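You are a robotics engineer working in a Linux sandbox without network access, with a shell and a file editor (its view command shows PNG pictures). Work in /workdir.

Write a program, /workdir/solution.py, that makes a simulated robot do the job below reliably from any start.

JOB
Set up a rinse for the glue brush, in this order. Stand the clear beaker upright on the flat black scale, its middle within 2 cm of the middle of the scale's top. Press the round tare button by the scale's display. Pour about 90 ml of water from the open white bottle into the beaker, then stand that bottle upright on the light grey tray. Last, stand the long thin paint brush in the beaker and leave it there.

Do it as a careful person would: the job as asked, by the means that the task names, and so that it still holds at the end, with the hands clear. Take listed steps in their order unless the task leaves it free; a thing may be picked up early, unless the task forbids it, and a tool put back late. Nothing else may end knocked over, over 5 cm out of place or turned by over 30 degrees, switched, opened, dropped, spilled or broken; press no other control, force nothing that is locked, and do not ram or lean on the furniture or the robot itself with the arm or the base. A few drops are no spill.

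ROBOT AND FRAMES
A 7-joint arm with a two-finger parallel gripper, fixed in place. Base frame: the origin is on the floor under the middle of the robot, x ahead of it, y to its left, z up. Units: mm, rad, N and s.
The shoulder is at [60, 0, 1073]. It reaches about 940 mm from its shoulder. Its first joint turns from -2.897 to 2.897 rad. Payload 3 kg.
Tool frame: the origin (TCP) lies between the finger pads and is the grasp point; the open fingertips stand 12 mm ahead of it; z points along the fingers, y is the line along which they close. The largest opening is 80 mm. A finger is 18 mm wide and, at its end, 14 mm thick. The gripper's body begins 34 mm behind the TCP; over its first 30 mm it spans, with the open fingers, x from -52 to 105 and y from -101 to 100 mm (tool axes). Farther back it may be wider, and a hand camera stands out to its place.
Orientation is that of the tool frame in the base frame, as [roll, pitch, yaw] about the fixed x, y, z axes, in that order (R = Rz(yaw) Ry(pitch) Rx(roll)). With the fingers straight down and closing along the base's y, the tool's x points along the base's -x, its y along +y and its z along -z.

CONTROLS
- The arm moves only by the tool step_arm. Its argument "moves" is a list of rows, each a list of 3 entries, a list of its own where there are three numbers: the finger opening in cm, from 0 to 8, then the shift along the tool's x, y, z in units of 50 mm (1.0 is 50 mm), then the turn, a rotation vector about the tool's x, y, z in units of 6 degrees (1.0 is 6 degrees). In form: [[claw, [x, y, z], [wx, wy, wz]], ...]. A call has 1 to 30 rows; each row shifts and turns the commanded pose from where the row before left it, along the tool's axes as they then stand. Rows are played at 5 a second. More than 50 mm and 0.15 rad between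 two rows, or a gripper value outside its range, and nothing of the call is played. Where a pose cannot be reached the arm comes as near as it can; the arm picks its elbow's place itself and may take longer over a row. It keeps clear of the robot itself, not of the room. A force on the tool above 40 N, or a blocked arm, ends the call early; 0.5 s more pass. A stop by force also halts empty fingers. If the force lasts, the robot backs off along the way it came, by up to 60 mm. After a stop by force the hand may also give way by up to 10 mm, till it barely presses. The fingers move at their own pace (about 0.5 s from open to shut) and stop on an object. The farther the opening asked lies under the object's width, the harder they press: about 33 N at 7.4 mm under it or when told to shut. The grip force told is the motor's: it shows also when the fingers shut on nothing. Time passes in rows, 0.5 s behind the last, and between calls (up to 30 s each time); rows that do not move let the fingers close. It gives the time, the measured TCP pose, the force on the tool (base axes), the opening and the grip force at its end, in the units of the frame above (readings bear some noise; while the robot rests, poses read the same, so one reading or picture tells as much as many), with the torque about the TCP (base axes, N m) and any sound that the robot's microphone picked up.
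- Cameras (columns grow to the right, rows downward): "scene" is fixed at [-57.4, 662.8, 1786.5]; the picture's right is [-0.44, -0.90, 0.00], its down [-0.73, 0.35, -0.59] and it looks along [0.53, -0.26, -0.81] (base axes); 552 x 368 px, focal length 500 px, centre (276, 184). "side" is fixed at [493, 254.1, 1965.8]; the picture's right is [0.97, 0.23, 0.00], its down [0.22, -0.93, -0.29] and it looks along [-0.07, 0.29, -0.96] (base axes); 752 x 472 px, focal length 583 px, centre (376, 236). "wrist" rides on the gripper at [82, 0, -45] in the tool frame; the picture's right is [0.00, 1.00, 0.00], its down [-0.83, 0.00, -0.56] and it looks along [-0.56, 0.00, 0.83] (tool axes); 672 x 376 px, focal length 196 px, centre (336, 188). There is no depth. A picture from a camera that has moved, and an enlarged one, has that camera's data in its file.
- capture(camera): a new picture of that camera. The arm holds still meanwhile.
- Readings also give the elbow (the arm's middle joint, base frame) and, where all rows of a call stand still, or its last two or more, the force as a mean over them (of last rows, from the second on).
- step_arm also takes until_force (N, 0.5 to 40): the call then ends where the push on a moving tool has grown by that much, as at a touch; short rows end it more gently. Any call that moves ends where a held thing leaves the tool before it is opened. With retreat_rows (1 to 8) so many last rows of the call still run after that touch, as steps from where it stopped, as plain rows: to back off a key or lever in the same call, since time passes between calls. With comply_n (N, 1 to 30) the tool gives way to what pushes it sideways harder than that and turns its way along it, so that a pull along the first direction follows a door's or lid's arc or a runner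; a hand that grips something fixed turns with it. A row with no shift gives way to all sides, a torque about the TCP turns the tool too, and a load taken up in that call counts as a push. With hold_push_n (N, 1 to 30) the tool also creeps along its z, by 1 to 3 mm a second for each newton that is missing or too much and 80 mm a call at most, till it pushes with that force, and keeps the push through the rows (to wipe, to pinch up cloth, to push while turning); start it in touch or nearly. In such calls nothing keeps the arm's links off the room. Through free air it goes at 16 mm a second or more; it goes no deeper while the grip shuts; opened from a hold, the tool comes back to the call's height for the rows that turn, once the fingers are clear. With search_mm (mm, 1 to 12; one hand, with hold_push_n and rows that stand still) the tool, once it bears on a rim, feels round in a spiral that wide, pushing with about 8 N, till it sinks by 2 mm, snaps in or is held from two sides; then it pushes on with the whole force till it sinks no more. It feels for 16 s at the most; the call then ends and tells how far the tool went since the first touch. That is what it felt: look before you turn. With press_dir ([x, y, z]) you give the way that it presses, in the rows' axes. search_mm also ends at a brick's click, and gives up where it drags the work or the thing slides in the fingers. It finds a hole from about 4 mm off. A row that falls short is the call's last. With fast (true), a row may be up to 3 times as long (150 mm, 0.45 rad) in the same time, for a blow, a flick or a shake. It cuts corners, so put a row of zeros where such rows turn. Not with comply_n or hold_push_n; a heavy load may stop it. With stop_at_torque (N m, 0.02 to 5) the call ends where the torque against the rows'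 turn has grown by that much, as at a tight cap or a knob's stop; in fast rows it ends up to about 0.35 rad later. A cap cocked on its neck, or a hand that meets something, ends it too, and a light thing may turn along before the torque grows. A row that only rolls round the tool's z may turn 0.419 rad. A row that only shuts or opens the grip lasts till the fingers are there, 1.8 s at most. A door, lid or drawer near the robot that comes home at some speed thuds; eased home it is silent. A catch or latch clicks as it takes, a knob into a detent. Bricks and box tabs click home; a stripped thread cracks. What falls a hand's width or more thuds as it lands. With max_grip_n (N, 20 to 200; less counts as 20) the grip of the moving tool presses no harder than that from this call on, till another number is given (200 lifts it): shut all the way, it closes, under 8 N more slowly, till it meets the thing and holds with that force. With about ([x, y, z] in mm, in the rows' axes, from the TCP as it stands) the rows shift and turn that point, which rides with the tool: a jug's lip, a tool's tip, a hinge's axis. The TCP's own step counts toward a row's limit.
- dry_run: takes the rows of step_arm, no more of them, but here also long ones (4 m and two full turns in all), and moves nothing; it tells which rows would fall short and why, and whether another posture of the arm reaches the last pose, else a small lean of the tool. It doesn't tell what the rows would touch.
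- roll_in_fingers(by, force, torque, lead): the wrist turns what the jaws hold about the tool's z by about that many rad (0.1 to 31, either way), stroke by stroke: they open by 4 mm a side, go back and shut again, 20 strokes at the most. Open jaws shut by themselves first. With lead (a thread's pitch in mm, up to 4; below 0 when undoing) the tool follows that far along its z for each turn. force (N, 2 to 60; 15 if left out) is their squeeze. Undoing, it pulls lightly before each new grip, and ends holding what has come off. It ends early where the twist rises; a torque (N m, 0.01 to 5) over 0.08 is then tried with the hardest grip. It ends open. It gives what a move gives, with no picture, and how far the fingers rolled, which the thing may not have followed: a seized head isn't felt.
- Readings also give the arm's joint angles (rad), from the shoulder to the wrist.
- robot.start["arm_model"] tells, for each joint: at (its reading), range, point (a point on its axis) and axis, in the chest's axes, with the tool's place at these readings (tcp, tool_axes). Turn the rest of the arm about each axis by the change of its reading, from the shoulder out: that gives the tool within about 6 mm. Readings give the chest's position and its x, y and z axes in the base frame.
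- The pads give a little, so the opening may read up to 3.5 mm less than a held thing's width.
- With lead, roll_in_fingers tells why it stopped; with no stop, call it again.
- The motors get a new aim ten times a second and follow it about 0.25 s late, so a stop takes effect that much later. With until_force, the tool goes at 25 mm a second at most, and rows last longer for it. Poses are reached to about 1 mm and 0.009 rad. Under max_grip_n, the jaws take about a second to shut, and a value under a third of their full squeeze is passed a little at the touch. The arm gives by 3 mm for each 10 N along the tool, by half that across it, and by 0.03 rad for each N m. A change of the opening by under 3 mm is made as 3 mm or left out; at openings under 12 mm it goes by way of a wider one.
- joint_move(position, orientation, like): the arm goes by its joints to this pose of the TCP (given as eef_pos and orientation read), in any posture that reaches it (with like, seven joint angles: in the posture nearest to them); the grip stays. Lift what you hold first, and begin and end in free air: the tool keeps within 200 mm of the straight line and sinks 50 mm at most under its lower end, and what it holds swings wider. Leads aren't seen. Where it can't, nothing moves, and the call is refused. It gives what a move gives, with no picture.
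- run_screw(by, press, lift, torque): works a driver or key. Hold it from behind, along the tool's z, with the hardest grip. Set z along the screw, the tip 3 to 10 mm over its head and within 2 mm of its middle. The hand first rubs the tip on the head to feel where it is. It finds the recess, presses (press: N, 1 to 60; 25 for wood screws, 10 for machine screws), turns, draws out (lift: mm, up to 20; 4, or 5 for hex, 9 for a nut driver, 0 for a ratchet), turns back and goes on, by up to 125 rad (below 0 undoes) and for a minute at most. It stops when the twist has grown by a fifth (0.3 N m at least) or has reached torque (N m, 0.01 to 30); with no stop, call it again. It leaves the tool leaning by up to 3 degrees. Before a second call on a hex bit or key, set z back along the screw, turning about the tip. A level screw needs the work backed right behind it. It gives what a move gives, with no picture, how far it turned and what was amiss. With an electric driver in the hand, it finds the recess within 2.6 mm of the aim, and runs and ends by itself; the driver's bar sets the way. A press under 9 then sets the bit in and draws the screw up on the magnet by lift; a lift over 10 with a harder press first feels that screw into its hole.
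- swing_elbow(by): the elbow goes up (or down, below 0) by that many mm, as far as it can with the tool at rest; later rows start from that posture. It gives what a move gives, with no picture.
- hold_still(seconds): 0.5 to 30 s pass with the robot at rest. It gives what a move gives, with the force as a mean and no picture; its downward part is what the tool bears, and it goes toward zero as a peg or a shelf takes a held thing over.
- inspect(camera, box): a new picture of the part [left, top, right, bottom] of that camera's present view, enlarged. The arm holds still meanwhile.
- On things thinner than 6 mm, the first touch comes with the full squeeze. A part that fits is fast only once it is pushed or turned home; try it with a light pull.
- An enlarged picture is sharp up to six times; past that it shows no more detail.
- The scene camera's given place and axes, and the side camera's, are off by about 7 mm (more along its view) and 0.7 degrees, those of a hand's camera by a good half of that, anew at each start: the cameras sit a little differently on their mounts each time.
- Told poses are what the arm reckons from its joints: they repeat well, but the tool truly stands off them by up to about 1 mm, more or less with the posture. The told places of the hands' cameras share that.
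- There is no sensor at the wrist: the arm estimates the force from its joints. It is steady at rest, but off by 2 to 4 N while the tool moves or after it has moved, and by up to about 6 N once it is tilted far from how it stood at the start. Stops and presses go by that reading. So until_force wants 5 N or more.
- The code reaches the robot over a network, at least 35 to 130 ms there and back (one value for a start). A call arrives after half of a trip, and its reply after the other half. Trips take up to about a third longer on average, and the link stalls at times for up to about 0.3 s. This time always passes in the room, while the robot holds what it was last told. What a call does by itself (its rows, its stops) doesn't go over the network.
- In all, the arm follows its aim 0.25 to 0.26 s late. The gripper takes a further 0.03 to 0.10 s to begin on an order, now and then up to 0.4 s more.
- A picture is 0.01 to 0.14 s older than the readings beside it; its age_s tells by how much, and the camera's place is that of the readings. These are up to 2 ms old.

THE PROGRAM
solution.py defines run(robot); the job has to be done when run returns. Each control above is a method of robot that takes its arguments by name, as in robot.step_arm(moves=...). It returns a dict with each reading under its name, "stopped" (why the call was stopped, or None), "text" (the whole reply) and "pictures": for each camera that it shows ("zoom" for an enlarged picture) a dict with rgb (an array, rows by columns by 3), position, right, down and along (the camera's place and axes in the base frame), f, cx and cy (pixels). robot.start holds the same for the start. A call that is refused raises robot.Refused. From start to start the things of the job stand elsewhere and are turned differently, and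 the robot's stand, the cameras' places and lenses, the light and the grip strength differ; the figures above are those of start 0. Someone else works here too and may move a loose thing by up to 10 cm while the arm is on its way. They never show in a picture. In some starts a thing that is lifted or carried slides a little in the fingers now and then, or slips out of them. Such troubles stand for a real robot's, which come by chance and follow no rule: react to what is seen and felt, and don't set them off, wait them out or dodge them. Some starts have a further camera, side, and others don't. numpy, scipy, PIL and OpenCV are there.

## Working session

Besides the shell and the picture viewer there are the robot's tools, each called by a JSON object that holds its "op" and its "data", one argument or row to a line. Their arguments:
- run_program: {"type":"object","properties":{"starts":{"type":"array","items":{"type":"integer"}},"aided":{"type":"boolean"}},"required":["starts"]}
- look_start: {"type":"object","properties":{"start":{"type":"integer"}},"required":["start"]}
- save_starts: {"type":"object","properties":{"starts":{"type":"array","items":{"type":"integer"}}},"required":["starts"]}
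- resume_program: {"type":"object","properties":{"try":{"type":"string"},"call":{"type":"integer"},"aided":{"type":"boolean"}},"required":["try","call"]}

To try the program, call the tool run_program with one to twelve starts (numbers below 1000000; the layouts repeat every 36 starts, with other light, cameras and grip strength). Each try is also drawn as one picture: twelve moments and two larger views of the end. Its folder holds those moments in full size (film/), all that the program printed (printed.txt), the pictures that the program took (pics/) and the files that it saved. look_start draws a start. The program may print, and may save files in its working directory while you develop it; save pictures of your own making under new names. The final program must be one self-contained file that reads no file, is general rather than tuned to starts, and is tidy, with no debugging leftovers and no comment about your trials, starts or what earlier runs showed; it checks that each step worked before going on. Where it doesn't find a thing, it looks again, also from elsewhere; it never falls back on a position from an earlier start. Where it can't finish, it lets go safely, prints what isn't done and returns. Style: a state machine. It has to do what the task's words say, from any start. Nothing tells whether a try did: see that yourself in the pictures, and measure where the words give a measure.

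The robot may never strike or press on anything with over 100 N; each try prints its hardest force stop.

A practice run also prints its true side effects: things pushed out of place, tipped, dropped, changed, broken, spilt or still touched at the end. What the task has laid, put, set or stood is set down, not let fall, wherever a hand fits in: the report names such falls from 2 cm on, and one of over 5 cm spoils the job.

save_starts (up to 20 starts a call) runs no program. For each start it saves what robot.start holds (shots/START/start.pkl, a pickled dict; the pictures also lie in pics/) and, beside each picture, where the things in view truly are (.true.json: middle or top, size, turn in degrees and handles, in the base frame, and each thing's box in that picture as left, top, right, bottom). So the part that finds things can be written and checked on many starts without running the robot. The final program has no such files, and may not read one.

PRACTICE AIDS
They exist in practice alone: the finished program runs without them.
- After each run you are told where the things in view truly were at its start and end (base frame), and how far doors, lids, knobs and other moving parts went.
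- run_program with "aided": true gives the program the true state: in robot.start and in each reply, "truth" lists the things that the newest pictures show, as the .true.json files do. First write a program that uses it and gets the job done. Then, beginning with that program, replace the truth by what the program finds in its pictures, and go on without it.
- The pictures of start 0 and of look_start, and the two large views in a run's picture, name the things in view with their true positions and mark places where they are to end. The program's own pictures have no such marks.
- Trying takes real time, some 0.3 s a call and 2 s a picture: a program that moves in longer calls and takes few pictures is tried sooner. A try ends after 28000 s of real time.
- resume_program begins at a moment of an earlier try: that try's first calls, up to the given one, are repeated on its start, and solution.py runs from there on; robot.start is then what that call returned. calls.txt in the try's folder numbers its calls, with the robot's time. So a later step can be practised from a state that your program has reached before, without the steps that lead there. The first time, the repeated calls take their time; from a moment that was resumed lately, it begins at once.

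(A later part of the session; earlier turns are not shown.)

```bash
cd /workdir; cat src/a_head.py src/b_things.py src/e1_view.py
```

```text
"""Set up a rinse for the glue brush.

A state machine stands the beaker on the scale, tares it, pours 90 ml from the
bottle by the scale's display, stands the bottle on the tray and leans the brush
in the beaker.  Things are found by matching their outlines in the hand camera's
pictures; every motion is first played through on a model of the arm and bench.

Units are mm, rad, N and g.  Poses are 4 x 4 matrices in the base frame, often in
batches.  A thing's frame lies in the middle of its foot, with z up.
"""
from collections import Counter, defaultdict
from contextlib import suppress
from dataclasses import dataclass, replace
from functools import cached_property, partial
from itertools import combinations

import cv2
import numpy as np
from numpy.linalg import inv
from scipy import fft
from scipy.optimize import least_squares
from scipy.spatial.distance import cdist
from scipy.spatial.transform import Rotation

deg = np.radians
X, Y, Z = np.eye(3)

BENCH_Z = 900.0
WANTED_GRAMS = 90.0
OPEN, SHUT = 80.0, 0.0
FAR = 500.0


class Trouble(Exception):
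    """A step didn't work out."""


class Swivelled(Trouble):
    """The held thing has turned between the fingers."""


class Moved(Trouble):
    """A thing isn't where it was."""

    def __init__(self, name):
        super().__init__(f"the {name} isn't where it was")
        self.name = name


# ------------------------------------------------------------------ geometry

def shift(offset):
    """Poses that only shift."""
    offset = np.asarray(offset, float)
    pose = np.zeros(offset.shape[:-1] + (4, 4)) + np.eye(4)
    pose[..., :3, 3] = offset
    return pose


def spin(vector):
    """Poses that only turn, by these rotation vectors."""
    vector = np.asarray(vector, float)
    pose = shift(np.zeros(vector.shape))
    matrices = Rotation.from_rotvec(vector.reshape(-1, 3)).as_matrix()
    pose[..., :3, :3] = matrices.reshape(vector.shape + (3,))
    return pose


def turn(axis, angle):
    return spin(np.multiply.outer(angle, axis))


def slide(axis, length):
    return shift(np.multiply.outer(length, axis))


def raised(poses, mm):
    return slide(Z, mm) @ poses


def backed(poses, mm):
    return poses @ slide(Z, -np.asarray(mm))


def place_of(pose):
    return pose[..., :3, 3]


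def yaw_of(pose):
    return np.arctan2(pose[..., 1, 0], pose[..., 0, 0])


def tilt_of(pose):
    return np.arccos(np.clip(pose[..., 2, 2], -1, 1))


def apply(pose, points):
    """Points (M x 3) of the pose's own frame, in the frame that it is given in."""
    return np.asarray(points, float) @ np.swapaxes(pose[..., :3, :3], -1, -2) + pose[..., None, :3, 3]


def rotation_between(start, end):
    """The rotation vector, in start's axes, that leads to end."""
    relative = np.swapaxes(start[..., :3, :3], -1, -2) @ end[..., :3, :3]
    return Rotation.from_matrix(relative.reshape(-1, 3, 3)).as_rotvec().reshape(relative.shape[:-1])


def between(start, end, mm, rad):
    """Poses on the straight way from start to end, in steps no longer than given."""
    way, vector = place_of(end) - place_of(start), rotation_between(start, end)
    count = int(np.ceil(max(1.0, length(way).max() / mm, length(vector).max() / rad)))
    return [shift(way * k / count) @ start @ spin(vector * k / count) for k in range(1, count + 1)]


def length(vectors):
    return np.linalg.norm(vectors, axis=-1)


def unit(vectors):
    return vectors / np.maximum(length(vectors), 1e-9)[..., None]


def grid(*ranges):
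    """All combinations of the values, as one flat array for each range."""
    return [axis.ravel() for axis in np.meshgrid(*ranges, indexing="ij")]


def turns(stop, step):
    return deg(np.arange(0, stop, step))


def hand_axes(heading, tilt):
    """The tool with its camera on the side of heading, and its fingers tilted that way from straight down."""
    return turn(Z, heading) @ turn(Y, -np.asarray(tilt)) @ turn(X, np.pi)


# ------------------------------------------------------- what the things are like

BEAKER_HEIGHT, BEAKER_RADIUS = 75.0, 27.5
BOTTLE_HEIGHT, NECK_RADIUS = 148.0, 12.0
BRUSH_HALF, BRUSH_AXIS = 112.5, 5.0
SCALE_TOP, TRAY_FLOOR = 18.0, 7.0
COLUMN_RADIUS = 130.0
BENCH_FRONT, BENCH_END = -297.0, 664.0    # its edges, along its own y and x
TARE_BUTTON = np.array([55.0, -86.0, 21.0])
DISPLAY_MIDDLE = np.array([0.0, -86.0, 18.3])

# The opening that takes a thing, and its width between the fingers.
OPENINGS = {"beaker": 76.0, "bottle": OPEN, "brush": 40.0}
WIDTHS = {"beaker": 58.0, "bottle": 58.0, "brush": 6.0}

# The beaker on its side, seen from the spot under its middle.
ON_ITS_SIDE = shift([-BEAKER_HEIGHT / 2, 0, BEAKER_RADIUS]) @ turn(Y, deg(88))

# Upright prisms to keep clear of: x, y, half length, half width, rounding, top.
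# The bench's frame lies under the stop button of its control panel.
SOLIDS = {
    "beaker": [(0, 0, 0, 0, 30, 75)],
    "bottle": [(0, 0, 0, 0, 30, 115), (0, 0, 0, 0, 17, 148)],
    "scale": [(0, 0, 67, 92, 18, 19)],
    "tray": [(0, 0, 64, 39, 4, 11)],
    "brush": [(0, 0, 108, 0, 5, 10)],
    "bench": [(-107, 55, 154, 85, 0, 46), (-109, 60, 120, 0, 18, 63), (-155, 5, 76, 0, 12, 54),
              (0, 0, 0, 0, 19, 71), (212, 206, 96, 86, 0, 111), (212, 172, 45, 0, 18, 128),
              (212, 118, 80, 6, 0, 58), (211, 100, 31, 12, 8, 49),
              (-40, 265, 140, 55, 0, 115), (546, -218, 0, 0, 17, 17),
              (150, 600, 600, 260, 0, 260), (-700, 350, 410, 330, 0, 330)],
}

FLAT, ROUND = ("scale", "tray", "brush"), ("beaker", "bottle")

# Balls that stand for a thing while it is held: x, y, z, radius.
FOOT_RING = [(np.cos(a), np.sin(a)) for a in deg(np.arange(0, 360, 45))]
BALLS = {
    "beaker": np.array([(22 * c, 22 * s, z, 7) for c, s in FOOT_RING for z in (7, 68)] + [(0, 0, 37, 29)]),
    "bottle": np.array([(23 * c, 23 * s, 7, 7) for c, s in FOOT_RING]
                       + [(0, 0, z, 30) for z in (30, 50, 70, 85, 97)]
                       + [(0, 0, 114, 20), (0, 0, 130, 15.5), (0, 0, 141, 13.5)]),
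    "brush": np.array([(x, 0, BRUSH_AXIS, 5) for x in np.linspace(-108, 108, 13)]),
}

HAND_BALLS = np.array(
    [(0, y, z, 21) for y in np.linspace(-80, 80, 7) for z in (-55, -92)]
    + [(x, y, -40, 6) for x in (-14, 14) for y in np.linspace(-94, 94, 9)]
    + [(-40, y, z, 14) for y in (-6, 6) for z in (-55, -70)]
    + [(90, 0, -68, 25), (55, 0, -86, 10), (0, 0, -138, 47), (-50, -50, -130, 27), (0, 85, -115, 20)])


def finger_balls(opening):
    return np.array([(x, side * (opening / 2 + y), z, radius) for side in (-1, 1)
                     for x, y, z, radius in ((-3, 7, 5, 7.5), (3, 7, 5, 7.5), (0, 9, -8, 9), (0, 17, -24, 11))])


def moved_balls(pose, balls):
    centres = apply(pose, balls[:, :3])
    return np.concatenate([centres, np.broadcast_to(balls[:, 3:], centres.shape[:-1] + (1,))], -1)


def lowest(balls):
    return (balls[..., 2] - balls[..., 3]).min(-1)


def gap_to_solids(balls, poses):
    """The least distance from each set of balls (N x M x 4) to the solids of the named things."""
    balls = balls.astype(np.float32)
    gap = np.full(len(balls), FAR)
    for name, pose in poses.items():
        local = apply(inv(pose), balls[..., :3]).astype(np.float32)
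        for x, y, half_x, half_y, rounding, top in SOLIDS[name]:
            aside = np.hypot(np.maximum(abs(local[..., 0] - x) - half_x, 0),
                             np.maximum(abs(local[..., 1] - y) - half_y, 0)) - rounding
            distance = np.hypot(np.maximum(aside, 0), np.maximum(local[..., 2] - top, 0))
            gap = np.minimum(gap, (distance - balls[..., 3]).min(1))
    return gap


# ------------------------------------------------------------------ pictures

@dataclass
class View:
    """A picture with the pose of its camera, whose z looks ahead."""
    rgb: np.ndarray
    focal: float
    centre: np.ndarray
    pose: np.ndarray
    screens: tuple = ()     # convex bodies that hide a part of it, as sets of points
    claimed: tuple = ()     # edges that belong to known things, as sets of points with their tangents

    @staticmethod
    def of(picture, screens=()):
        pose = shift(picture["position"])
        pose[:3, :3] = np.transpose([picture["right"], picture["down"], picture["along"]])
        return View(picture["rgb"], picture["f"], np.array([picture["cx"], picture["cy"]]), pose, screens)

    def corrected(self, correction):
        return replace(self, pose=self.pose @ correction)

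    def behind(self, points):
        return replace(self, screens=(*self.screens, points))

    @cached_property
    def half(self):
        rgb = cv2.resize(self.rgb, None, fx=0.5, fy=0.5, interpolation=cv2.INTER_AREA)
        return replace(self, rgb=rgb, focal=self.focal / 2, centre=self.centre / 2)

    def reduced(self, points, mm):
        """The view, reduced till so many mm at the nearest of the points span only a few pixels."""
        span = self.focal * mm / length(points - place_of(self.pose)).min()
        return self.half.reduced(points, mm) if span > 3 and len(self.rgb) > 60 else self

    def pixels(self, points):
        """Where the points show, as complex numbers: column + row * 1j."""
        local = (points - place_of(self.pose)) @ self.pose[:3, :3]
        spots = self.centre + self.focal * local[..., :2] / np.maximum(local[..., 2:], 1e-3)
        return np.clip(spots[..., 0], -1e4, 1e4) + 1j * np.clip(spots[..., 1], -1e4, 1e4)

    @staticmethod
    def sample(image, pixels):
        """The image's values at a 2D array of pixels; zero outside."""
        return cv2.remap(image, (pixels.real - 0.5).astype(np.float32), (pixels.imag - 0.5).astype(np.float32),
                         cv2.INTER_LINEAR)

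    @cached_property
    def clear(self):
        """One where the picture is neither hidden nor claimed, else zero."""
        mask = np.zeros(self.rgb.shape[:2], np.float32)
        mask[1:-1, 1:-1] = 1
        for points in self.screens:
            cv2.fillConvexPoly(mask, cv2.convexHull(as_pairs(self.pixels(points)).astype(np.int32)), 0)
        for edges in self.claimed:
            dashes = self.pixels(edges[:, None, :3] + edges[:, None, 3:] * [[-5], [5]])
            cv2.polylines(mask, list(as_pairs(dashes).astype(np.int32)), False, 0, 2)
        return cv2.erode(mask, np.ones((3, 3)))

    @cached_property
    def cues(self):
        """Per pixel: crisp edges, as a vector at twice their normal's angle, then brightness and warmth of colour."""
        colour = cv2.GaussianBlur(np.log(self.rgb + np.float32(25)), None, 0.7)
        slopes = cv2.Sobel(colour, -1, 1, 0) + 1j * cv2.Sobel(colour, -1, 0, 1)
        tensor = cv2.GaussianBlur(as_pairs((slopes ** 2).sum(2)), None, 0.7)
        power = length(tensor)[..., None] + 1e-9
        edges = tensor / power * np.log1p(np.sqrt(power / (4 * np.median(power) + 0.003)))
        tints = np.dstack([colour.mean(2), colour[..., 0] - colour[..., 2]])
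        return np.dstack([edges - cv2.GaussianBlur(edges, None, 3.0),
                          tints - cv2.GaussianBlur(tints, None, 20.0)]).astype(np.float32)

    def read(self, pixels):
        """The edges and the tints at the pixels, both as complex numbers, and whether they are in sight."""
        cues, clear = self.sample(self.cues, pixels).view(np.complex64), self.sample(self.clear, pixels)
        return cues[..., 0] * clear, cues[..., 1] * clear, clear

    def match(self, poses, edges):
        """How well edges show at the points (with their tangents) in each pose, and whether they are in sight."""
        pixels = self.pixels(apply(poses, edges[..., :3]))
        along = self.pixels(apply(poses, edges[..., :3] + edges[..., 3:])) - pixels
        found, _, clear = self.read(pixels)
        return np.tanh(-(found * np.exp(-2j * np.angle(along))).real), clear

    def hollow(self, poses, edge):
        """How clearly the ring shows in each pose as the edge of a hole, which is darker inside."""
        inward = 0.35 * np.cross(Z, edge[:, 3:])
        (_, outer, clear), (_, inner, _) = [self.read(self.pixels(apply(poses, edge[:, :3] + side)))
                                            for side in (-inward, inward)]
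        return (np.tanh(7 * (outer - inner).real) * (clear == 1)).mean(1) / np.maximum(clear.mean(1), 0.6)


def as_pairs(numbers):
    return np.stack([numbers.real, numbers.imag], -1)


def hand_screens(tool, opening):
    """The corners of the blocks that make up the fingers and the palm."""
    blocks = [np.transpose(grid((-20, 20), (-101, 101), (-34, -40)))]
    for side in (-1, 1):
        for (inner, outer, z), (back_inner, back_outer, back_z) in (((0, 13, 12), (0, 15, -8)),
                                                                    ((5, 16, -4), (10, 28, -34))):
            blocks.append([(x, side * (opening / 2 + y), depth) for x in (-10, 10)
                           for y, depth in ((inner, z), (outer, z), (back_inner, back_z), (back_outer, back_z))])
    return tuple(apply(tool, corners) for corners in blocks)


def level_grid(centre, size, cell, height):
    """A square grid of points at this height, with x along its rows."""
    ticks = cell * (np.arange(size) - size // 2)
    return np.dstack(np.broadcast_arrays(centre[0] + ticks, centre[1] + ticks[:, None], height)).astype(np.float32)


def landmarks(view, centre):
    """Small marks on the bench, seen as from above: their places, rays in the camera's frame and descriptors."""
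    points = level_grid(centre, 920, 1.3, BENCH_Z + 30)
    pixels = view.pixels(points)
    plan = view.sample(cv2.cvtColor(view.rgb, cv2.COLOR_RGB2GRAY), pixels)
    sift = cv2.SIFT_create(contrastThreshold=0.025)
    marks = sift.detect(plan, view.sample(view.clear, pixels).astype(np.uint8))
    upright = {mark.pt: cv2.KeyPoint(*mark.pt, mark.size, 0, 0, mark.octave) for mark in marks if mark.size < 12}
    if len(upright) < 5:
        return None
    marks, descriptors = sift.compute(plan, list(upright.values()))
    places = points[0, 0] + 1.3 * np.array([(mark.pt[0] - 0.25, mark.pt[1] - 0.25, 0) for mark in marks])
    return places, unit(apply(inv(view.pose), places)), descriptors


def calibrate(views, centre):
    """How the hand camera truly sits against its told pose, so that the rays to marks seen twice meet."""
    seen = [(view, *marks) for view in views if (marks := landmarks(view, centre))]
    pairs = []
    for (a, a_places, a_rays, a_looks), (b, b_places, b_rays, b_looks) in combinations(seen, 2):
        unlike = cdist(a_looks, b_looks)
        unlike[cdist(a_places, b_places) > 130] = 1e3
        other, (best, second) = unlike.argmin(1), np.partition(unlike, 1)[:, :2].T
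        sure = (unlike.argmin(0)[other] == np.arange(len(other))) & (best < 0.8 * second) & (best < 300)
        pairs.append((a.pose, a_rays[sure], b.pose, b_rays[other[sure]]))
    if sum(len(pair[1]) for pair in pairs) < 30:
        return np.eye(4)

    def correction(values):
        return shift(values[:3]) @ spin(values[3:])

    def misses(values):
        found = []
        for a, a_rays, b, b_rays in pairs:
            a, b = a @ correction(values), b @ correction(values)
            base = unit(place_of(b) - place_of(a))
            a_rays, b_rays = a_rays @ a[:3, :3].T, b_rays @ b[:3, :3].T
            found.append(np.cross(a_rays, b_rays) @ base
                         / np.hypot(length(np.cross(a_rays, base)), length(np.cross(b_rays, base))))
        return np.concatenate(found)

    values, spread = np.zeros(6), np.array([4, 4, 8, 0.008, 0.008, 0.008])
    for noise in (0.03, 0.015, 0.008, 0.004, 0.002, 0.002, 0.002):
        weights = 1 / np.hypot(noise, misses(values))
        values = least_squares(lambda v: np.r_[misses(v) * weights, v / spread], values, x_scale=spread).x
    return correction(values)
```

```bash
cd /workdir; cat src/e2_match.py src/e3_display.py src/e4_eye.py; echo ------; diff <(cat src/[a-g]*.py) solution.py | tail -130
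```

```text
# ------------------------------------------------------------ finding things

SKIN_POINTS = 48    # round a turned body


def loop(x, y, half_x, half_y, rounding, z, spacing):
    """Points round a level rectangle with rounded corners, and the tangents there."""
    angles = np.linspace(0, 2 * np.pi, 240, endpoint=False) + 1e-3
    corners = np.c_[x + half_x * np.sign(np.cos(angles)), y + half_y * np.sign(np.sin(angles))]
    path = (corners + max(rounding, 1e-3) * np.c_[np.cos(angles), np.sin(angles)]) @ [1, 1j]
    path = np.append(path, path[0])
    along = np.append(0, np.cumsum(abs(np.diff(path))))
    marks = np.arange(spacing / 2, along[-1], spacing)
    points, ahead = np.interp(marks, along, path), np.interp(marks + 0.01, along, path)
    return np.c_[as_pairs(points), np.full(len(marks), z), unit(as_pairs(ahead - points)), 0 * marks]


def ring(radius, z, spacing):
    return loop(0, 0, 0, 0, radius, z, spacing)


def line(start, end, count):
    """Points on a straight edge, and the tangents there."""
    return np.c_[np.linspace(start, end, count), np.tile(unit(np.subtract(end, start)), (count, 1))]


def skin(profile, spacing):
    """Points on a turned body with this (height, radius) profile, and the normals there."""
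    heights, radii = np.transpose(profile)
    z, angles = grid(np.arange(heights[0] + spacing / 2, heights[-1], spacing), turns(360, 360 / SKIN_POINTS))
    slope = np.interp(z + 0.5, heights, radii) - np.interp(z - 0.5, heights, radii)
    outward = np.c_[np.cos(angles), np.sin(angles)]
    return np.c_[outward * np.interp(z, heights, radii)[:, None], z, unit(np.c_[outward, -slope])]


def posed(pose, points):
    """Points with a direction at each, of the pose's own frame."""
    return np.c_[apply(pose, points[:, :3]), points[:, 3:] @ pose[:3, :3].T]


@dataclass
class Shape:
    """What a thing looks like."""
    needed: float               # the score that a match must reach
    yaws: np.ndarray            # the turns that it can be told apart in
    edges: list                 # in pieces that lie at about one height each
    skin: np.ndarray = None     # a turned body, whose outline depends on the view
    sides: tuple = ()           # that outline from straight above, if it is lying
    stripes: tuple = ()         # points, and the tint (brightness + warmth * 1j) by which they stand out along y

    @cached_property
    def points(self):
        return np.vstack([*self.edges, *self.sides])[:, :3]

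    @cached_property
    def hull(self):
        return self.points if self.skin is None else np.vstack([self.points, self.skin[:, :3]])

    def outline(self, eye):
        """Points and tangents of the edges that show from this place in the thing's frame."""
        if self.skin is None:
            return np.vstack(self.edges)
        sight = unit(self.skin[:, :3] - eye)
        slant = (sight * self.skin[:, 3:]).sum(1).reshape(-1, SKIN_POINTS)
        slant = slant + np.roll(slant, 1, 1)
        grazing = (slant * np.roll(slant, -1, 1) < 0).ravel()
        return np.vstack([*self.edges, np.c_[self.skin[:, :3], np.cross(self.skin[:, 3:], sight)][grazing]])


BEAKER_RINGS = [ring(28.7, BEAKER_HEIGHT, 2.5), ring(26, 2, 4)]
BEAKER_SKIN = skin([(3, 26), (73, 28.5)], 3)
BOTTLE_SKIN = skin([(0, 29), (96, 29), (106, 26.5), (129, 13)], 4)
BORE_ENDS = [ring(11.6, BOTTLE_HEIGHT, 2), ring(11.85, 128, 2)]     # inside the bottle's neck
BRUSH_SKIN = skin([(-112, 1.3), (-70, 2.6), (0, 3.4), (25, 4.2), (52, 3.3), (84, 2.7), (92, 3.2), (112, 0.5)], 5)
NO_MATCH = (np.eye(4), 0.0)
STRIPE_SIDES = np.array([[0, -8, 0], [0, 8, 0]])

SHAPES = {
    "bench": Shape(0.27, turns(360, 2),     # known by its control panel and its oven
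                   [loop(-107.5, 55.5, 152.5, 83.5, 0, 45, 14), ring(25, 45, 8),
                    loop(-164, 114.5, 75, 17.5, 0, 45, 8), loop(10.5, 58.5, 27.5, 27.5, 0, 45, 8),
                    loop(212, 206, 95, 85, 0, 110, 10), loop(166.5, 171.5, 27.5, 27.5, 0, 110, 10)]),
    "scale": Shape(0.3, turns(360, 3), [loop(0, 0, 66.5, 91.5, 18, 16, 8), loop(0, -86.5, 30, 12, 0, 18, 3),
                                        loop(55, -86, 0, 0, 9, 21, 5)]),
    "tray": Shape(0.2, turns(180, 4), [loop(0, 0, 64.5, 39.5, 3, 9.5, 4), loop(0, 0, 22.5, 38, 0, 4, 7)]),
    "bottle": Shape(0.2, turns(1, 1), [ring(11.4, BOTTLE_HEIGHT, 2), ring(15.2, 130, 5)], BOTTLE_SKIN),
    "brush": Shape(0.15, turns(360, 2), [line([x, -1.5, 7], [x, 1.5, 7], 5) for x in (53, 84.5)],
                   posed(slide(Z, BRUSH_AXIS) @ turn(Y, np.pi / 2), BRUSH_SKIN),
                   [line([-80, y, BRUSH_AXIS], [50, y, BRUSH_AXIS], 23) for y in (-3.4, 3.4)],
                   [(np.linspace([-100, 0, 5], [50, 0, 5], 31), -1), (np.linspace([86, 0, 5], [107, 0, 5], 12), 1j)]),
    "beaker": Shape(0.2, turns(1, 1), BEAKER_RINGS, BEAKER_SKIN),
    "fallen beaker": Shape(0.2, turns(360, 6),
                           [arc for edge in BEAKER_RINGS
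                            for arc in np.array_split(np.roll(posed(ON_ITS_SIDE, edge), len(edge) // 8, 0), 4)],
                           posed(ON_ITS_SIDE, BEAKER_SKIN),
                           [line([-34, 27 * side, 28], [35, 29.5 * side, 30], 24) for side in (-1, 1)]),
}


def weight_of(counts, views):
    """What sums over so many sightings are divided by: a little more, so that a glimpse counts for less."""
    return np.maximum(counts, 0.6) + 0.15 * len(views)


def outline_in(view, shape, pose):
    return shape.outline(place_of(inv(pose) @ view.pose))


def scores_of(shape, poses, views):
    """How well the shape matches the views in each of the poses, which are close to each other."""
    sums, counts = np.zeros((2, 1 + len(shape.stripes), len(poses)))
    for view in views:
        match, clear = view.match(poses, outline_in(view, shape, poses[len(poses) // 2]))
        sums[0] += match.mean(1)
        counts[0] += clear.mean(1)
        for part, (points, tint) in enumerate(shape.stripes, 1):
            (_, middle, clear), *sides = [view.read(view.pixels(apply(poses, points + side)))
                                          for side in (0, *STRIPE_SIDES)]
            contrast = np.min([((middle - side[1]) * np.conj(tint)).real for side in sides], 0)
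            sums[part] += (0.4 * np.tanh(3 * contrast) * clear).mean(1)
            counts[part] += clear.mean(1)
    return (sums / weight_of(counts, views)).mean(0)


def in_sight(shape, pose, view):
    """Whether the view shows most of the shape in this pose."""
    return view.match(pose[None], outline_in(view, shape, pose))[1].mean() > 0.55


def fit(shape, pose, views):
    """Climbs, on the level, to the pose that matches best; also tells its score."""
    ticks = np.arange(-2, 3)
    x, y, twist = grid(ticks, ticks, ticks if len(shape.yaws) > 1 else [0])
    views = [view.reduced(apply(pose, shape.points), 2) for view in views]
    for step in (2, 1, 0.5, 0.25):
        poses = shift(step * np.c_[x, y, 0 * x]) @ pose @ turn(Z, step * twist / 100)
        scores = scores_of(shape, poses, views) - 1e-6 * length(np.c_[x, y, twist])
        pose = poses[scores.argmax()]
    return pose, scores.max()


def fit_lean(shape, pose, views):
    """Like fit, for a bottle that may lean. Its neck matches whether it does or not, so that is kept in place."""
    neck = slide(Z, 135)
    upright = best = fit(shape, shift(np.r_[place_of(pose @ neck)[:2], pose[2, 3]]), views)
    x, y = grid(np.arange(-7, 8), np.arange(-7, 8))
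    for step in deg([3, 0.6]):
        poses = best[0] @ neck @ spin(step * np.c_[x, y, 0 * x]) @ inv(neck)
        poses[:, 2, 3] = pose[2, 3]
        best = fit(shape, poses[scores_of(shape, poses, views).argmax()], views)
    return best if score_of(best) > score_of(upright) + 0.05 else upright


def differ(shape, pose, other, mm):
    """Whether the two poses put some part of the shape further apart than that."""
    return length(apply(pose, shape.hull) - apply(other, shape.hull)).max() > mm


def from_above(views, points):
    """The spectra of the views' mean edges and tints on a level grid, with the edges' angles as seen from above."""
    edge_sum, tint_sum, count = 0, 0, 0
    for view in views:
        pixels = view.pixels(points)
        edges, tints, clear = view.read(pixels)
        by_y, by_x = np.gradient(pixels)
        normal = np.exp(-0.5j * np.angle(edges))
        turned = np.exp(2j * np.arctan2((normal * by_y).real, (normal * by_x).real))
        edge_sum, tint_sum, count = edge_sum + np.tanh(abs(edges)) * turned, tint_sum + tints, count + clear
    count = weight_of(count, views)
    return [fft.fft2((total / count).astype(np.complex64)) for total in (edge_sum, tint_sum)]


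def stencil(shape):
    """The shape from above, in layers: for each height and cue (0 edges, 1 tints), points and their weights."""
    layers = defaultdict(list)
    for edge in (*shape.edges, *shape.sides):
        layers[round(edge[:, 2].mean()), 0].append((edge[:, :3], -(edge[:, 3] + 1j * edge[:, 4]) ** 2))
    for points, tint in shape.stripes:
        for side, share in zip((0, *STRIPE_SIDES), (40, -20, -20)):
            layers[round(points[0, 2]), 1].append((points + side, share * tint / len(points)))
    return layers


def candidates(shape, views, centre, reach):
    """The likely poses of the shape within reach of the centre and at its height, the likeliest first."""
    radius, layers = length(shape.points[:, :2]).max(), stencil(shape)
    cell = 3.0 if radius > 100 else 2.0
    size = fft.next_fast_len(int(2 * (reach + radius + 25) / cell))
    views = [view.reduced(centre[None], cell) for view in views]
    maps = {z: from_above(views, level_grid(centre, size, cell, centre[2] + z)) for z in {z for z, _ in layers}}
    best, best_yaw = np.full((size, size), -np.inf), np.zeros((size, size))
    for yaw in shape.yaws:
        spectrum = 0
        for (z, cue), marks in layers.items():
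            stamp = np.zeros((size, size), np.complex64)
            for points, weights in marks:
                columns, rows = np.round(apply(turn(Z, yaw), points)[:, :2] / cell).astype(int).T
                np.add.at(stamp, (rows, columns), weights * np.exp(2j * yaw * (cue == 0)))
            spectrum = spectrum + maps[z][cue] * fft.fft2(stamp).conj()
        scores = fft.ifft2(spectrum).real
        best_yaw[scores > best] = yaw
        best = np.maximum(best, scores)
    places = level_grid(centre, size, cell, centre[2])
    peaks = (best == cv2.dilate(best, np.ones((9, 9)))) & (abs(places - centre).max(2) <= reach)
    return (shift(places[peaks]) @ turn(Z, best_yaw[peaks]))[np.argsort(-best[peaks])[:500]]


def search(shape, views, centre, reach, allowed):
    """The shape's best allowed pose near the centre, and its score."""
    poses = candidates(shape, views, centre, reach)
    fits = [fit(shape, pose, views) for pose in poses[allowed(poses)][:10]]
    if fits and shape.sides:
        fits.append(fit(shape, max(fits, key=score_of)[0] @ turn(Z, np.pi), views))
    return max(fits, key=score_of, default=NO_MATCH)


def score_of(match):
    return match[1]


# ------------------------------------------------------- reading the display

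DIGITS = """
....++.... .......... ....++.... ....++.... .......... .......... ....+++... .......... ...++++... ....++....
..+####+.. ...+##+... ..######.. ..######.. .....###+. .########. ..+#####.. +########. ..######.. ..#####+..
.+##++##+. .+####+... .###++###. .###++###. ....+###+. .###+++++. .+##++##+. +########. .###++###. .###++##+.
.##+..+##. .##+##+... .##+..+##. +##+..+##. ...+####.. .##+...... .##+..+++. ......+##. .##+..+##. +##+..+##.
.##+..+##. .+..##+... ......+##. ......+##. ...##.##+. .##+...... .##....... ......##.. .##+..+##. +##...+##.
+##...+##. ....##+... ......###. ......##+. ..+#+.##.. .##+###+.. +##.++++.. .....##+.. .+##..##+. +##...+##+
+##....##. ....##+... .....+##.. ...+###+.. ..##..##+. .#######+. +#######+. ....+##... ..+####+.. .##+..+##+
+##....##. ....##+... ....###+.. ...+####.. .##...##+. .+++..+##+ +###..+##. ....##+... .+##++##+. .+#######+
.##....##. ....##+... ...###.... ......+##. +#+...##+. .......##+ +##+...##+ ...+##.... .##+..+##. ..+##++##.
.##+..+##. ....##+... ..###..... .......##+ ########## .......##+ .##+...##+ ...+#+.... +##....##+ ......+##.
.##+..+##. ....##+... .+##...... +##....##+ ++++++###+ +##...+##+ .##+..+##. ...##+.... +##....##+ .++...+##.
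.+##++##+. .+++###+++ +###+####. .###++###. ......##+. .###++###. .+##++###. ...##..... .###..+##. .###++##+.
..+####+.. .########+ +########+ .+######+. ......##+. .+######.. ..+#####.. ..+##..... .+######+. ..#####+..
...+++.... .......... ....+..... ...++++... .......... ...++++... ....+++... ....+..... ...++++... ...+++....
"""
INK = np.float32([[".+#".index(sign) for sign in "".join(row.split())] for row in DIGITS.strip().splitlines()])
GLYPHS = np.hsplit(INK, 10)

# The text shrinks to fit the display: a digit's width and where each digit begins. The last one counts tenths.
TEXT_LAYOUTS = [(12.05, (0, 18.1)), (10.05, (0, 10.05, 25.15)), (8.35, (0, 8.35, 16.7, 29.35))]


def read_display(view, scale):
    """The grams that the scale's display shows in this view, or None if they can't be read for sure."""
    readings = []
    for width, starts in TEXT_LAYOUTS:
        cell = width / 20
        x, y = np.meshgrid(np.arange(-55, 55, cell), np.arange(35, -35, -cell))
        pixels = view.pixels(apply(scale, DISPLAY_MIDDLE + np.dstack([x, y, 0 * x])))
        ink = cv2.GaussianBlur(-view.sample(view.rgb[..., 1].astype(np.float32), pixels), None, 0.8)
        glyphs = [cv2.GaussianBlur(cv2.resize(glyph, (20, 28)), None, 0.8) for glyph in GLYPHS]
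        matches = np.array([cv2.dilate(cv2.matchTemplate(ink, glyph, cv2.TM_CCOEFF_NORMED), np.ones((3, 3)))
                            for glyph in glyphs])
        columns = np.round(np.array(starts) / cell).astype(int)
        span = matches.shape[2] - columns[-1]
        slots = np.array([matches[:, :, column:column + span] for column in columns]).reshape(len(columns), 10, -1)
        slots = slots[:, :, slots.max(1).mean(0).argmax()]
        second, best = np.sort(slots)[:, -2:].T
        readings.append((best.min(), (best - second)[:-1].min(), int("".join(map(str, slots.argmax(1)))) / 10))
    match, lead, grams = max(readings)
    return grams if match > 0.8 and lead > 0.02 else None


# ------------------------------------------------------------------ looking

class Eye:
    """Takes the pictures."""

    def __init__(self, robot, hand):
        self.robot, self.hand = robot, hand
        self.views = {camera: View.of(picture) for camera, picture in robot.start["pictures"].items()}
        self.cameras = sorted(self.views)
        self.mount = inv(hand.pose) @ self.views["wrist"].pose
        self.correction = np.eye(4)

    def snap(self):
        """A view from the hand, with the camera's pose as it is told."""
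        picture = self.robot.capture(camera="wrist")["pictures"]["wrist"]
        return View.of(picture, hand_screens(self.hand.pose, self.hand.width))

    def look(self):
        return self.snap().corrected(self.correction)

    def enlarge(self, camera, point, reach):
        """An enlarged view of what lies within reach of the point, or None if that is out of the picture."""
        view = self.views[camera]
        if camera == "wrist":
            view = replace(view, pose=self.hand.pose @ self.mount)
        size, spot = np.array(view.rgb.shape[1::-1]), as_pairs(view.pixels(point))
        if (spot < 0).any() or (spot > size).any():
            return None
        half = size / 2 * np.clip(2 * reach * view.focal / length(point - place_of(view.pose)) / size[1], 1 / 6, 0.7)
        middle = np.clip(spot, half, size - half)
        box = np.r_[middle - half, middle + half].astype(int).tolist()
        zoom = View.of(self.robot.inspect(camera=camera, box=box)["pictures"]["zoom"])
        return zoom.corrected(self.correction) if camera == "wrist" else zoom

    def grams(self, scale):
        """What the display shows to the first camera that can read it, or None."""
        for camera in self.cameras:
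            view = self.enlarge(camera, apply(scale, [DISPLAY_MIDDLE])[0], 55)
            grams = view and read_display(view, scale)
            if grams is not None:
                self.cameras.sort(key=lambda other: other != camera)
                return grams
        return None


------
< def fit_lean(shape, pose, views):
<     """Like fit, for a bottle that may lean. Its neck matches whether it does or not, so that is kept in place."""
<     neck = slide(Z, 135)
<     upright = best = fit(shape, shift(np.r_[place_of(pose @ neck)[:2], pose[2, 3]]), views)
<     x, y = grid(np.arange(-7, 8), np.arange(-7, 8))
<     for step in deg([3, 0.6]):
<         poses = best[0] @ neck @ spin(step * np.c_[x, y, 0 * x]) @ inv(neck)
<         poses[:, 2, 3] = pose[2, 3]
<         best = fit(shape, poses[scores_of(shape, poses, views).argmax()], views)
<     return best if score_of(best) > score_of(upright) + 0.05 else upright
< 
< 
812c800
<     return length(apply(pose, shape.hull) - apply(other, shape.hull)).max() > mm
---
>     return length(apply(pose, shape.points) - apply(other, shape.points)).max() > mm
1724a1713,1825
> 
> 
> # ---- development probes
> import pickle, time, traceback
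> NM={'beaker':'beaker','scale':'bench scale','bottle':'rinse water bottle','tray':'parts tray','brush':'small paint brush'}
> np.set_printoptions(precision=1, suppress=True, linewidth=200)
> CEN={'beaker':37.5,'bottle':74,'brush':5}
> class Spy:
>     def __init__(s,robot): s.r=robot;s.start=robot.start;s.Refused=robot.Refused;s.T={};s.pics=[];s.calls=[];s.f=open('log.txt','w');s.t=0;s.n=0;s.job=None;s.last={};s.rel=None;s.see(robot.start)
>     def log(s,*a): print(f'[{s.n} {s.t:.0f}s]',*a,file=s.f,flush=True)
>     def held(s): return s.job.hold.name if s.job and s.job.hold else None
>     def see(s,r):
>         for t in r.get('truth') or []:
>             for k,n in NM.items():
>                 if t['name']==n:
>                     o=s.T.get(k)
>                     if o and s.job and k!=s.held() and length(np.subtract(o['centre'],t['centre']))>3 and s.last.get(k)!='held': s.log('TRUTH MOVED',k,o['centre'],o['yaw'],'->',t['centre'],t['yaw'],'tilt',t['tilt'])
>                     s.T[k]=t;s.last[k]='held' if s.held()==k else ''
>                     if s.held()==k and 'eef_pos' in r:
>                         P=shift(r['eef_pos']);P[:3,:3]=Rotation.from_euler('xyz',r['orientation']).as_matrix()
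>                         rel=apply(inv(P),[t['centre']])[0]
>                         if s.rel is None or s.rel[0] is not s.job.hold: s.rel=(s.job.hold,rel,rel)
>                         elif length(rel-s.rel[2])>2.2: s.log('TRUE SLIDE',k,rel-s.rel[2],'total',rel-s.rel[1],'tilt',t['tilt'],'z',t['centre'][2],'w',r['gripper_width']);s.rel=(s.rel[0],s.rel[1],rel)
>     def __getattr__(s,name):
>         def call(**k):
>             r=getattr(s.r,name)(**k);s.n+=1;s.t=r.get('t',s.t);s.see(r)
>             s.calls.append(dict(n=s.n,name=name,t=s.t,state=s.state,held=s.held(),T=dict(s.T),**{q:r.get(q) for q in('eef_pos','orientation','contact_force','gripper_width','stopped','joint angles','text')}))
>             if r.get('stopped'): s.log('STOP',name,r['stopped'][:110],r['eef_pos'],r['contact_force'],r['gripper_width'])
>             for l in r['text'].splitlines():
>                 if l.startswith('heard'): s.log(l)
>             for c,p in (r.get('pictures') or {}).items():
>                 j=s.job;s.pics.append(dict(n=s.n,cam=k.get('camera'),kind=c,pic=dict(p,rgb=cv2.imencode('.png',p['rgb'])[1]) if c!='zoom' else dict(p,rgb=cv2.imencode('.jpg',p['rgb'])[1]),tool=j.hand.pose,width=j.hand.width,T=dict(s.T),state=s.state,held=s.held(),grip=j.hold.grip.copy() if j.hold else None,places=dict(j.places),corr=j.eye.correction))
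>             return r
>         return call
> def run(robot):
>     global print
>     spy=Spy(robot);spy.state='';job=Job(spy);spy.job=job;t0=time.process_time()
>     import builtins
>     def print(*a,**k):
>         if 'file' in k: return builtins.print(*a,**k)
>         builtins.print(*a);spy.log('PRINT',*a)
>     def err(k):
>         if k not in spy.T or k not in job.places: return ''
>         t=spy.T[k];d=(np.degrees(yaw_of(job.places[k]))-t['yaw']+90)%180-90
>         return f"{k} {apply(job.places[k],[[0,0,CEN.get(k,0)]])[0,:2]-t['centre'][:2]}"+('' if k in('beaker','bottle') else f' {d:.1f}')
>     def wrap(name):
>         f=getattr(Job,name)
>         def g(self,*a):
>             spy.state=name;spy.log('STATE',name,f'cpu {time.process_time()-t0:.0f}');r=f(self,*a)
>             if name in('survey','recover','check'): spy.log('  errs',*[err(k) for k in NM],'corr',place_of(self.eye.correction))
>             return r
>         g.__name__=name;setattr(Job,name,g)
>     for n in 'survey take_beaker place_beaker tare take_bottle pour place_bottle take_brush place_brush check recover give_up'.split(): wrap(n)
>     notes=[]
>     def note(cls,fn,tag):
>         F=getattr(cls,fn)
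>         def g(self,name,*a):
>             r=F(self,name,*a);notes.append(f"{tag.format(name)}{r[1]:.2f}");return r
>         setattr(cls,fn,g)
>     note(Things,'own_match',' {} ');note(Things,'best_match','/')
>     def logged(cls,fn,extra):
>         F=getattr(cls,fn)
>         def g(self,*a):
>             notes.clear()
>             try: return F(self,*a)
>             finally: spy.log('  '+fn,''.join(notes),*extra(*a))
>         setattr(cls,fn,g)
>     logged(Worker,'watch',lambda *names:['|',*[err(k) for k in names]])
>     logged(Things,'find',lambda name,*a:[name])
>     L=Things.locate
>     def locate(self,name,views):
>         if len(views)==1: return L(self,name,views)
>         notes.clear();r=L(self,name,views);spy.log('  locate',''.join(notes),r);return r
>     Things.locate=locate
>     H=Hold.follow
>     def follow(self,view,tool):
>         g0=self.grip
>         try: H(self,view,tool)
>         finally:
>           if self.grip is not g0:
>             p=tool@self.grip;t=spy.T.get(self.name);ax=p[:3,0 if self.name=='brush' else 2]
>             tl=np.degrees(np.arccos(np.clip(ax[2],-1,1)));tl=abs(tl-90) if self.name=='brush' else tl
>             spy.log('  FOLLOWED',self.name,place_of(inv(g0)@self.grip),np.degrees(rotation_between(g0,self.grip)),f"err {apply(p,[[0,0,CEN[self.name]]])[0]-t['centre']} tilt {tl:.1f}/{t['tilt']}" if t else '')
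>     Hold.follow=follow
>     G=Eye.grams
>     def grams(self,sc):
>         r=G(self,sc);spy.log('  grams',r,self.cameras[0],f"{job.tilt:.1f}" if job.hold else '');return r
>     Eye.grams=grams
>     SABOTAGE(job,spy)
>     try: job.run()
>     except Exception: spy.log(traceback.format_exc());raise
>     finally: spy.log('END',f'cpu {time.process_time()-t0:.0f}');pickle.dump(spy.pics,open('out.pkl','wb'));pickle.dump(spy.calls,open('calls.pkl','wb'))
> def SABOTAGE(job,spy): pass
> def SABOTAGE(job,spy):
>     done=set()
>     W=Job.weigh
>     def weigh(self,h):
>         g=W(self,h)
>         if g>40 and 'a' not in done:
>             done.add('a');spy.log('SABOTAGE swivel');self.hold.planned=self.hold.planned@turn(Y,deg(7))
>         return g
>     Job.weigh=weigh
>     S=Worker.set_down
>     def set_down(self,spots,look):
>         if self.hold.name=='bottle' and self.poured and 'b' not in done:
>             done.add('b');spy.log('SABOTAGE rim')
>             F=self.hand.feel;t=self.places['tray'];off=shift(t[:3,:3]@[12,30 if job.bearing(place_of(t))>0.9 else 20,0])
>             def feel(goal,force,mm=1.5):
>                 self.hand.move(off@self.hand.aim);self.hand.feel=F
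>                 return F(off@goal,force,mm)
>             self.hand.feel=feel
>         return S(self,spots,look)
>     Worker.set_down=set_down
```

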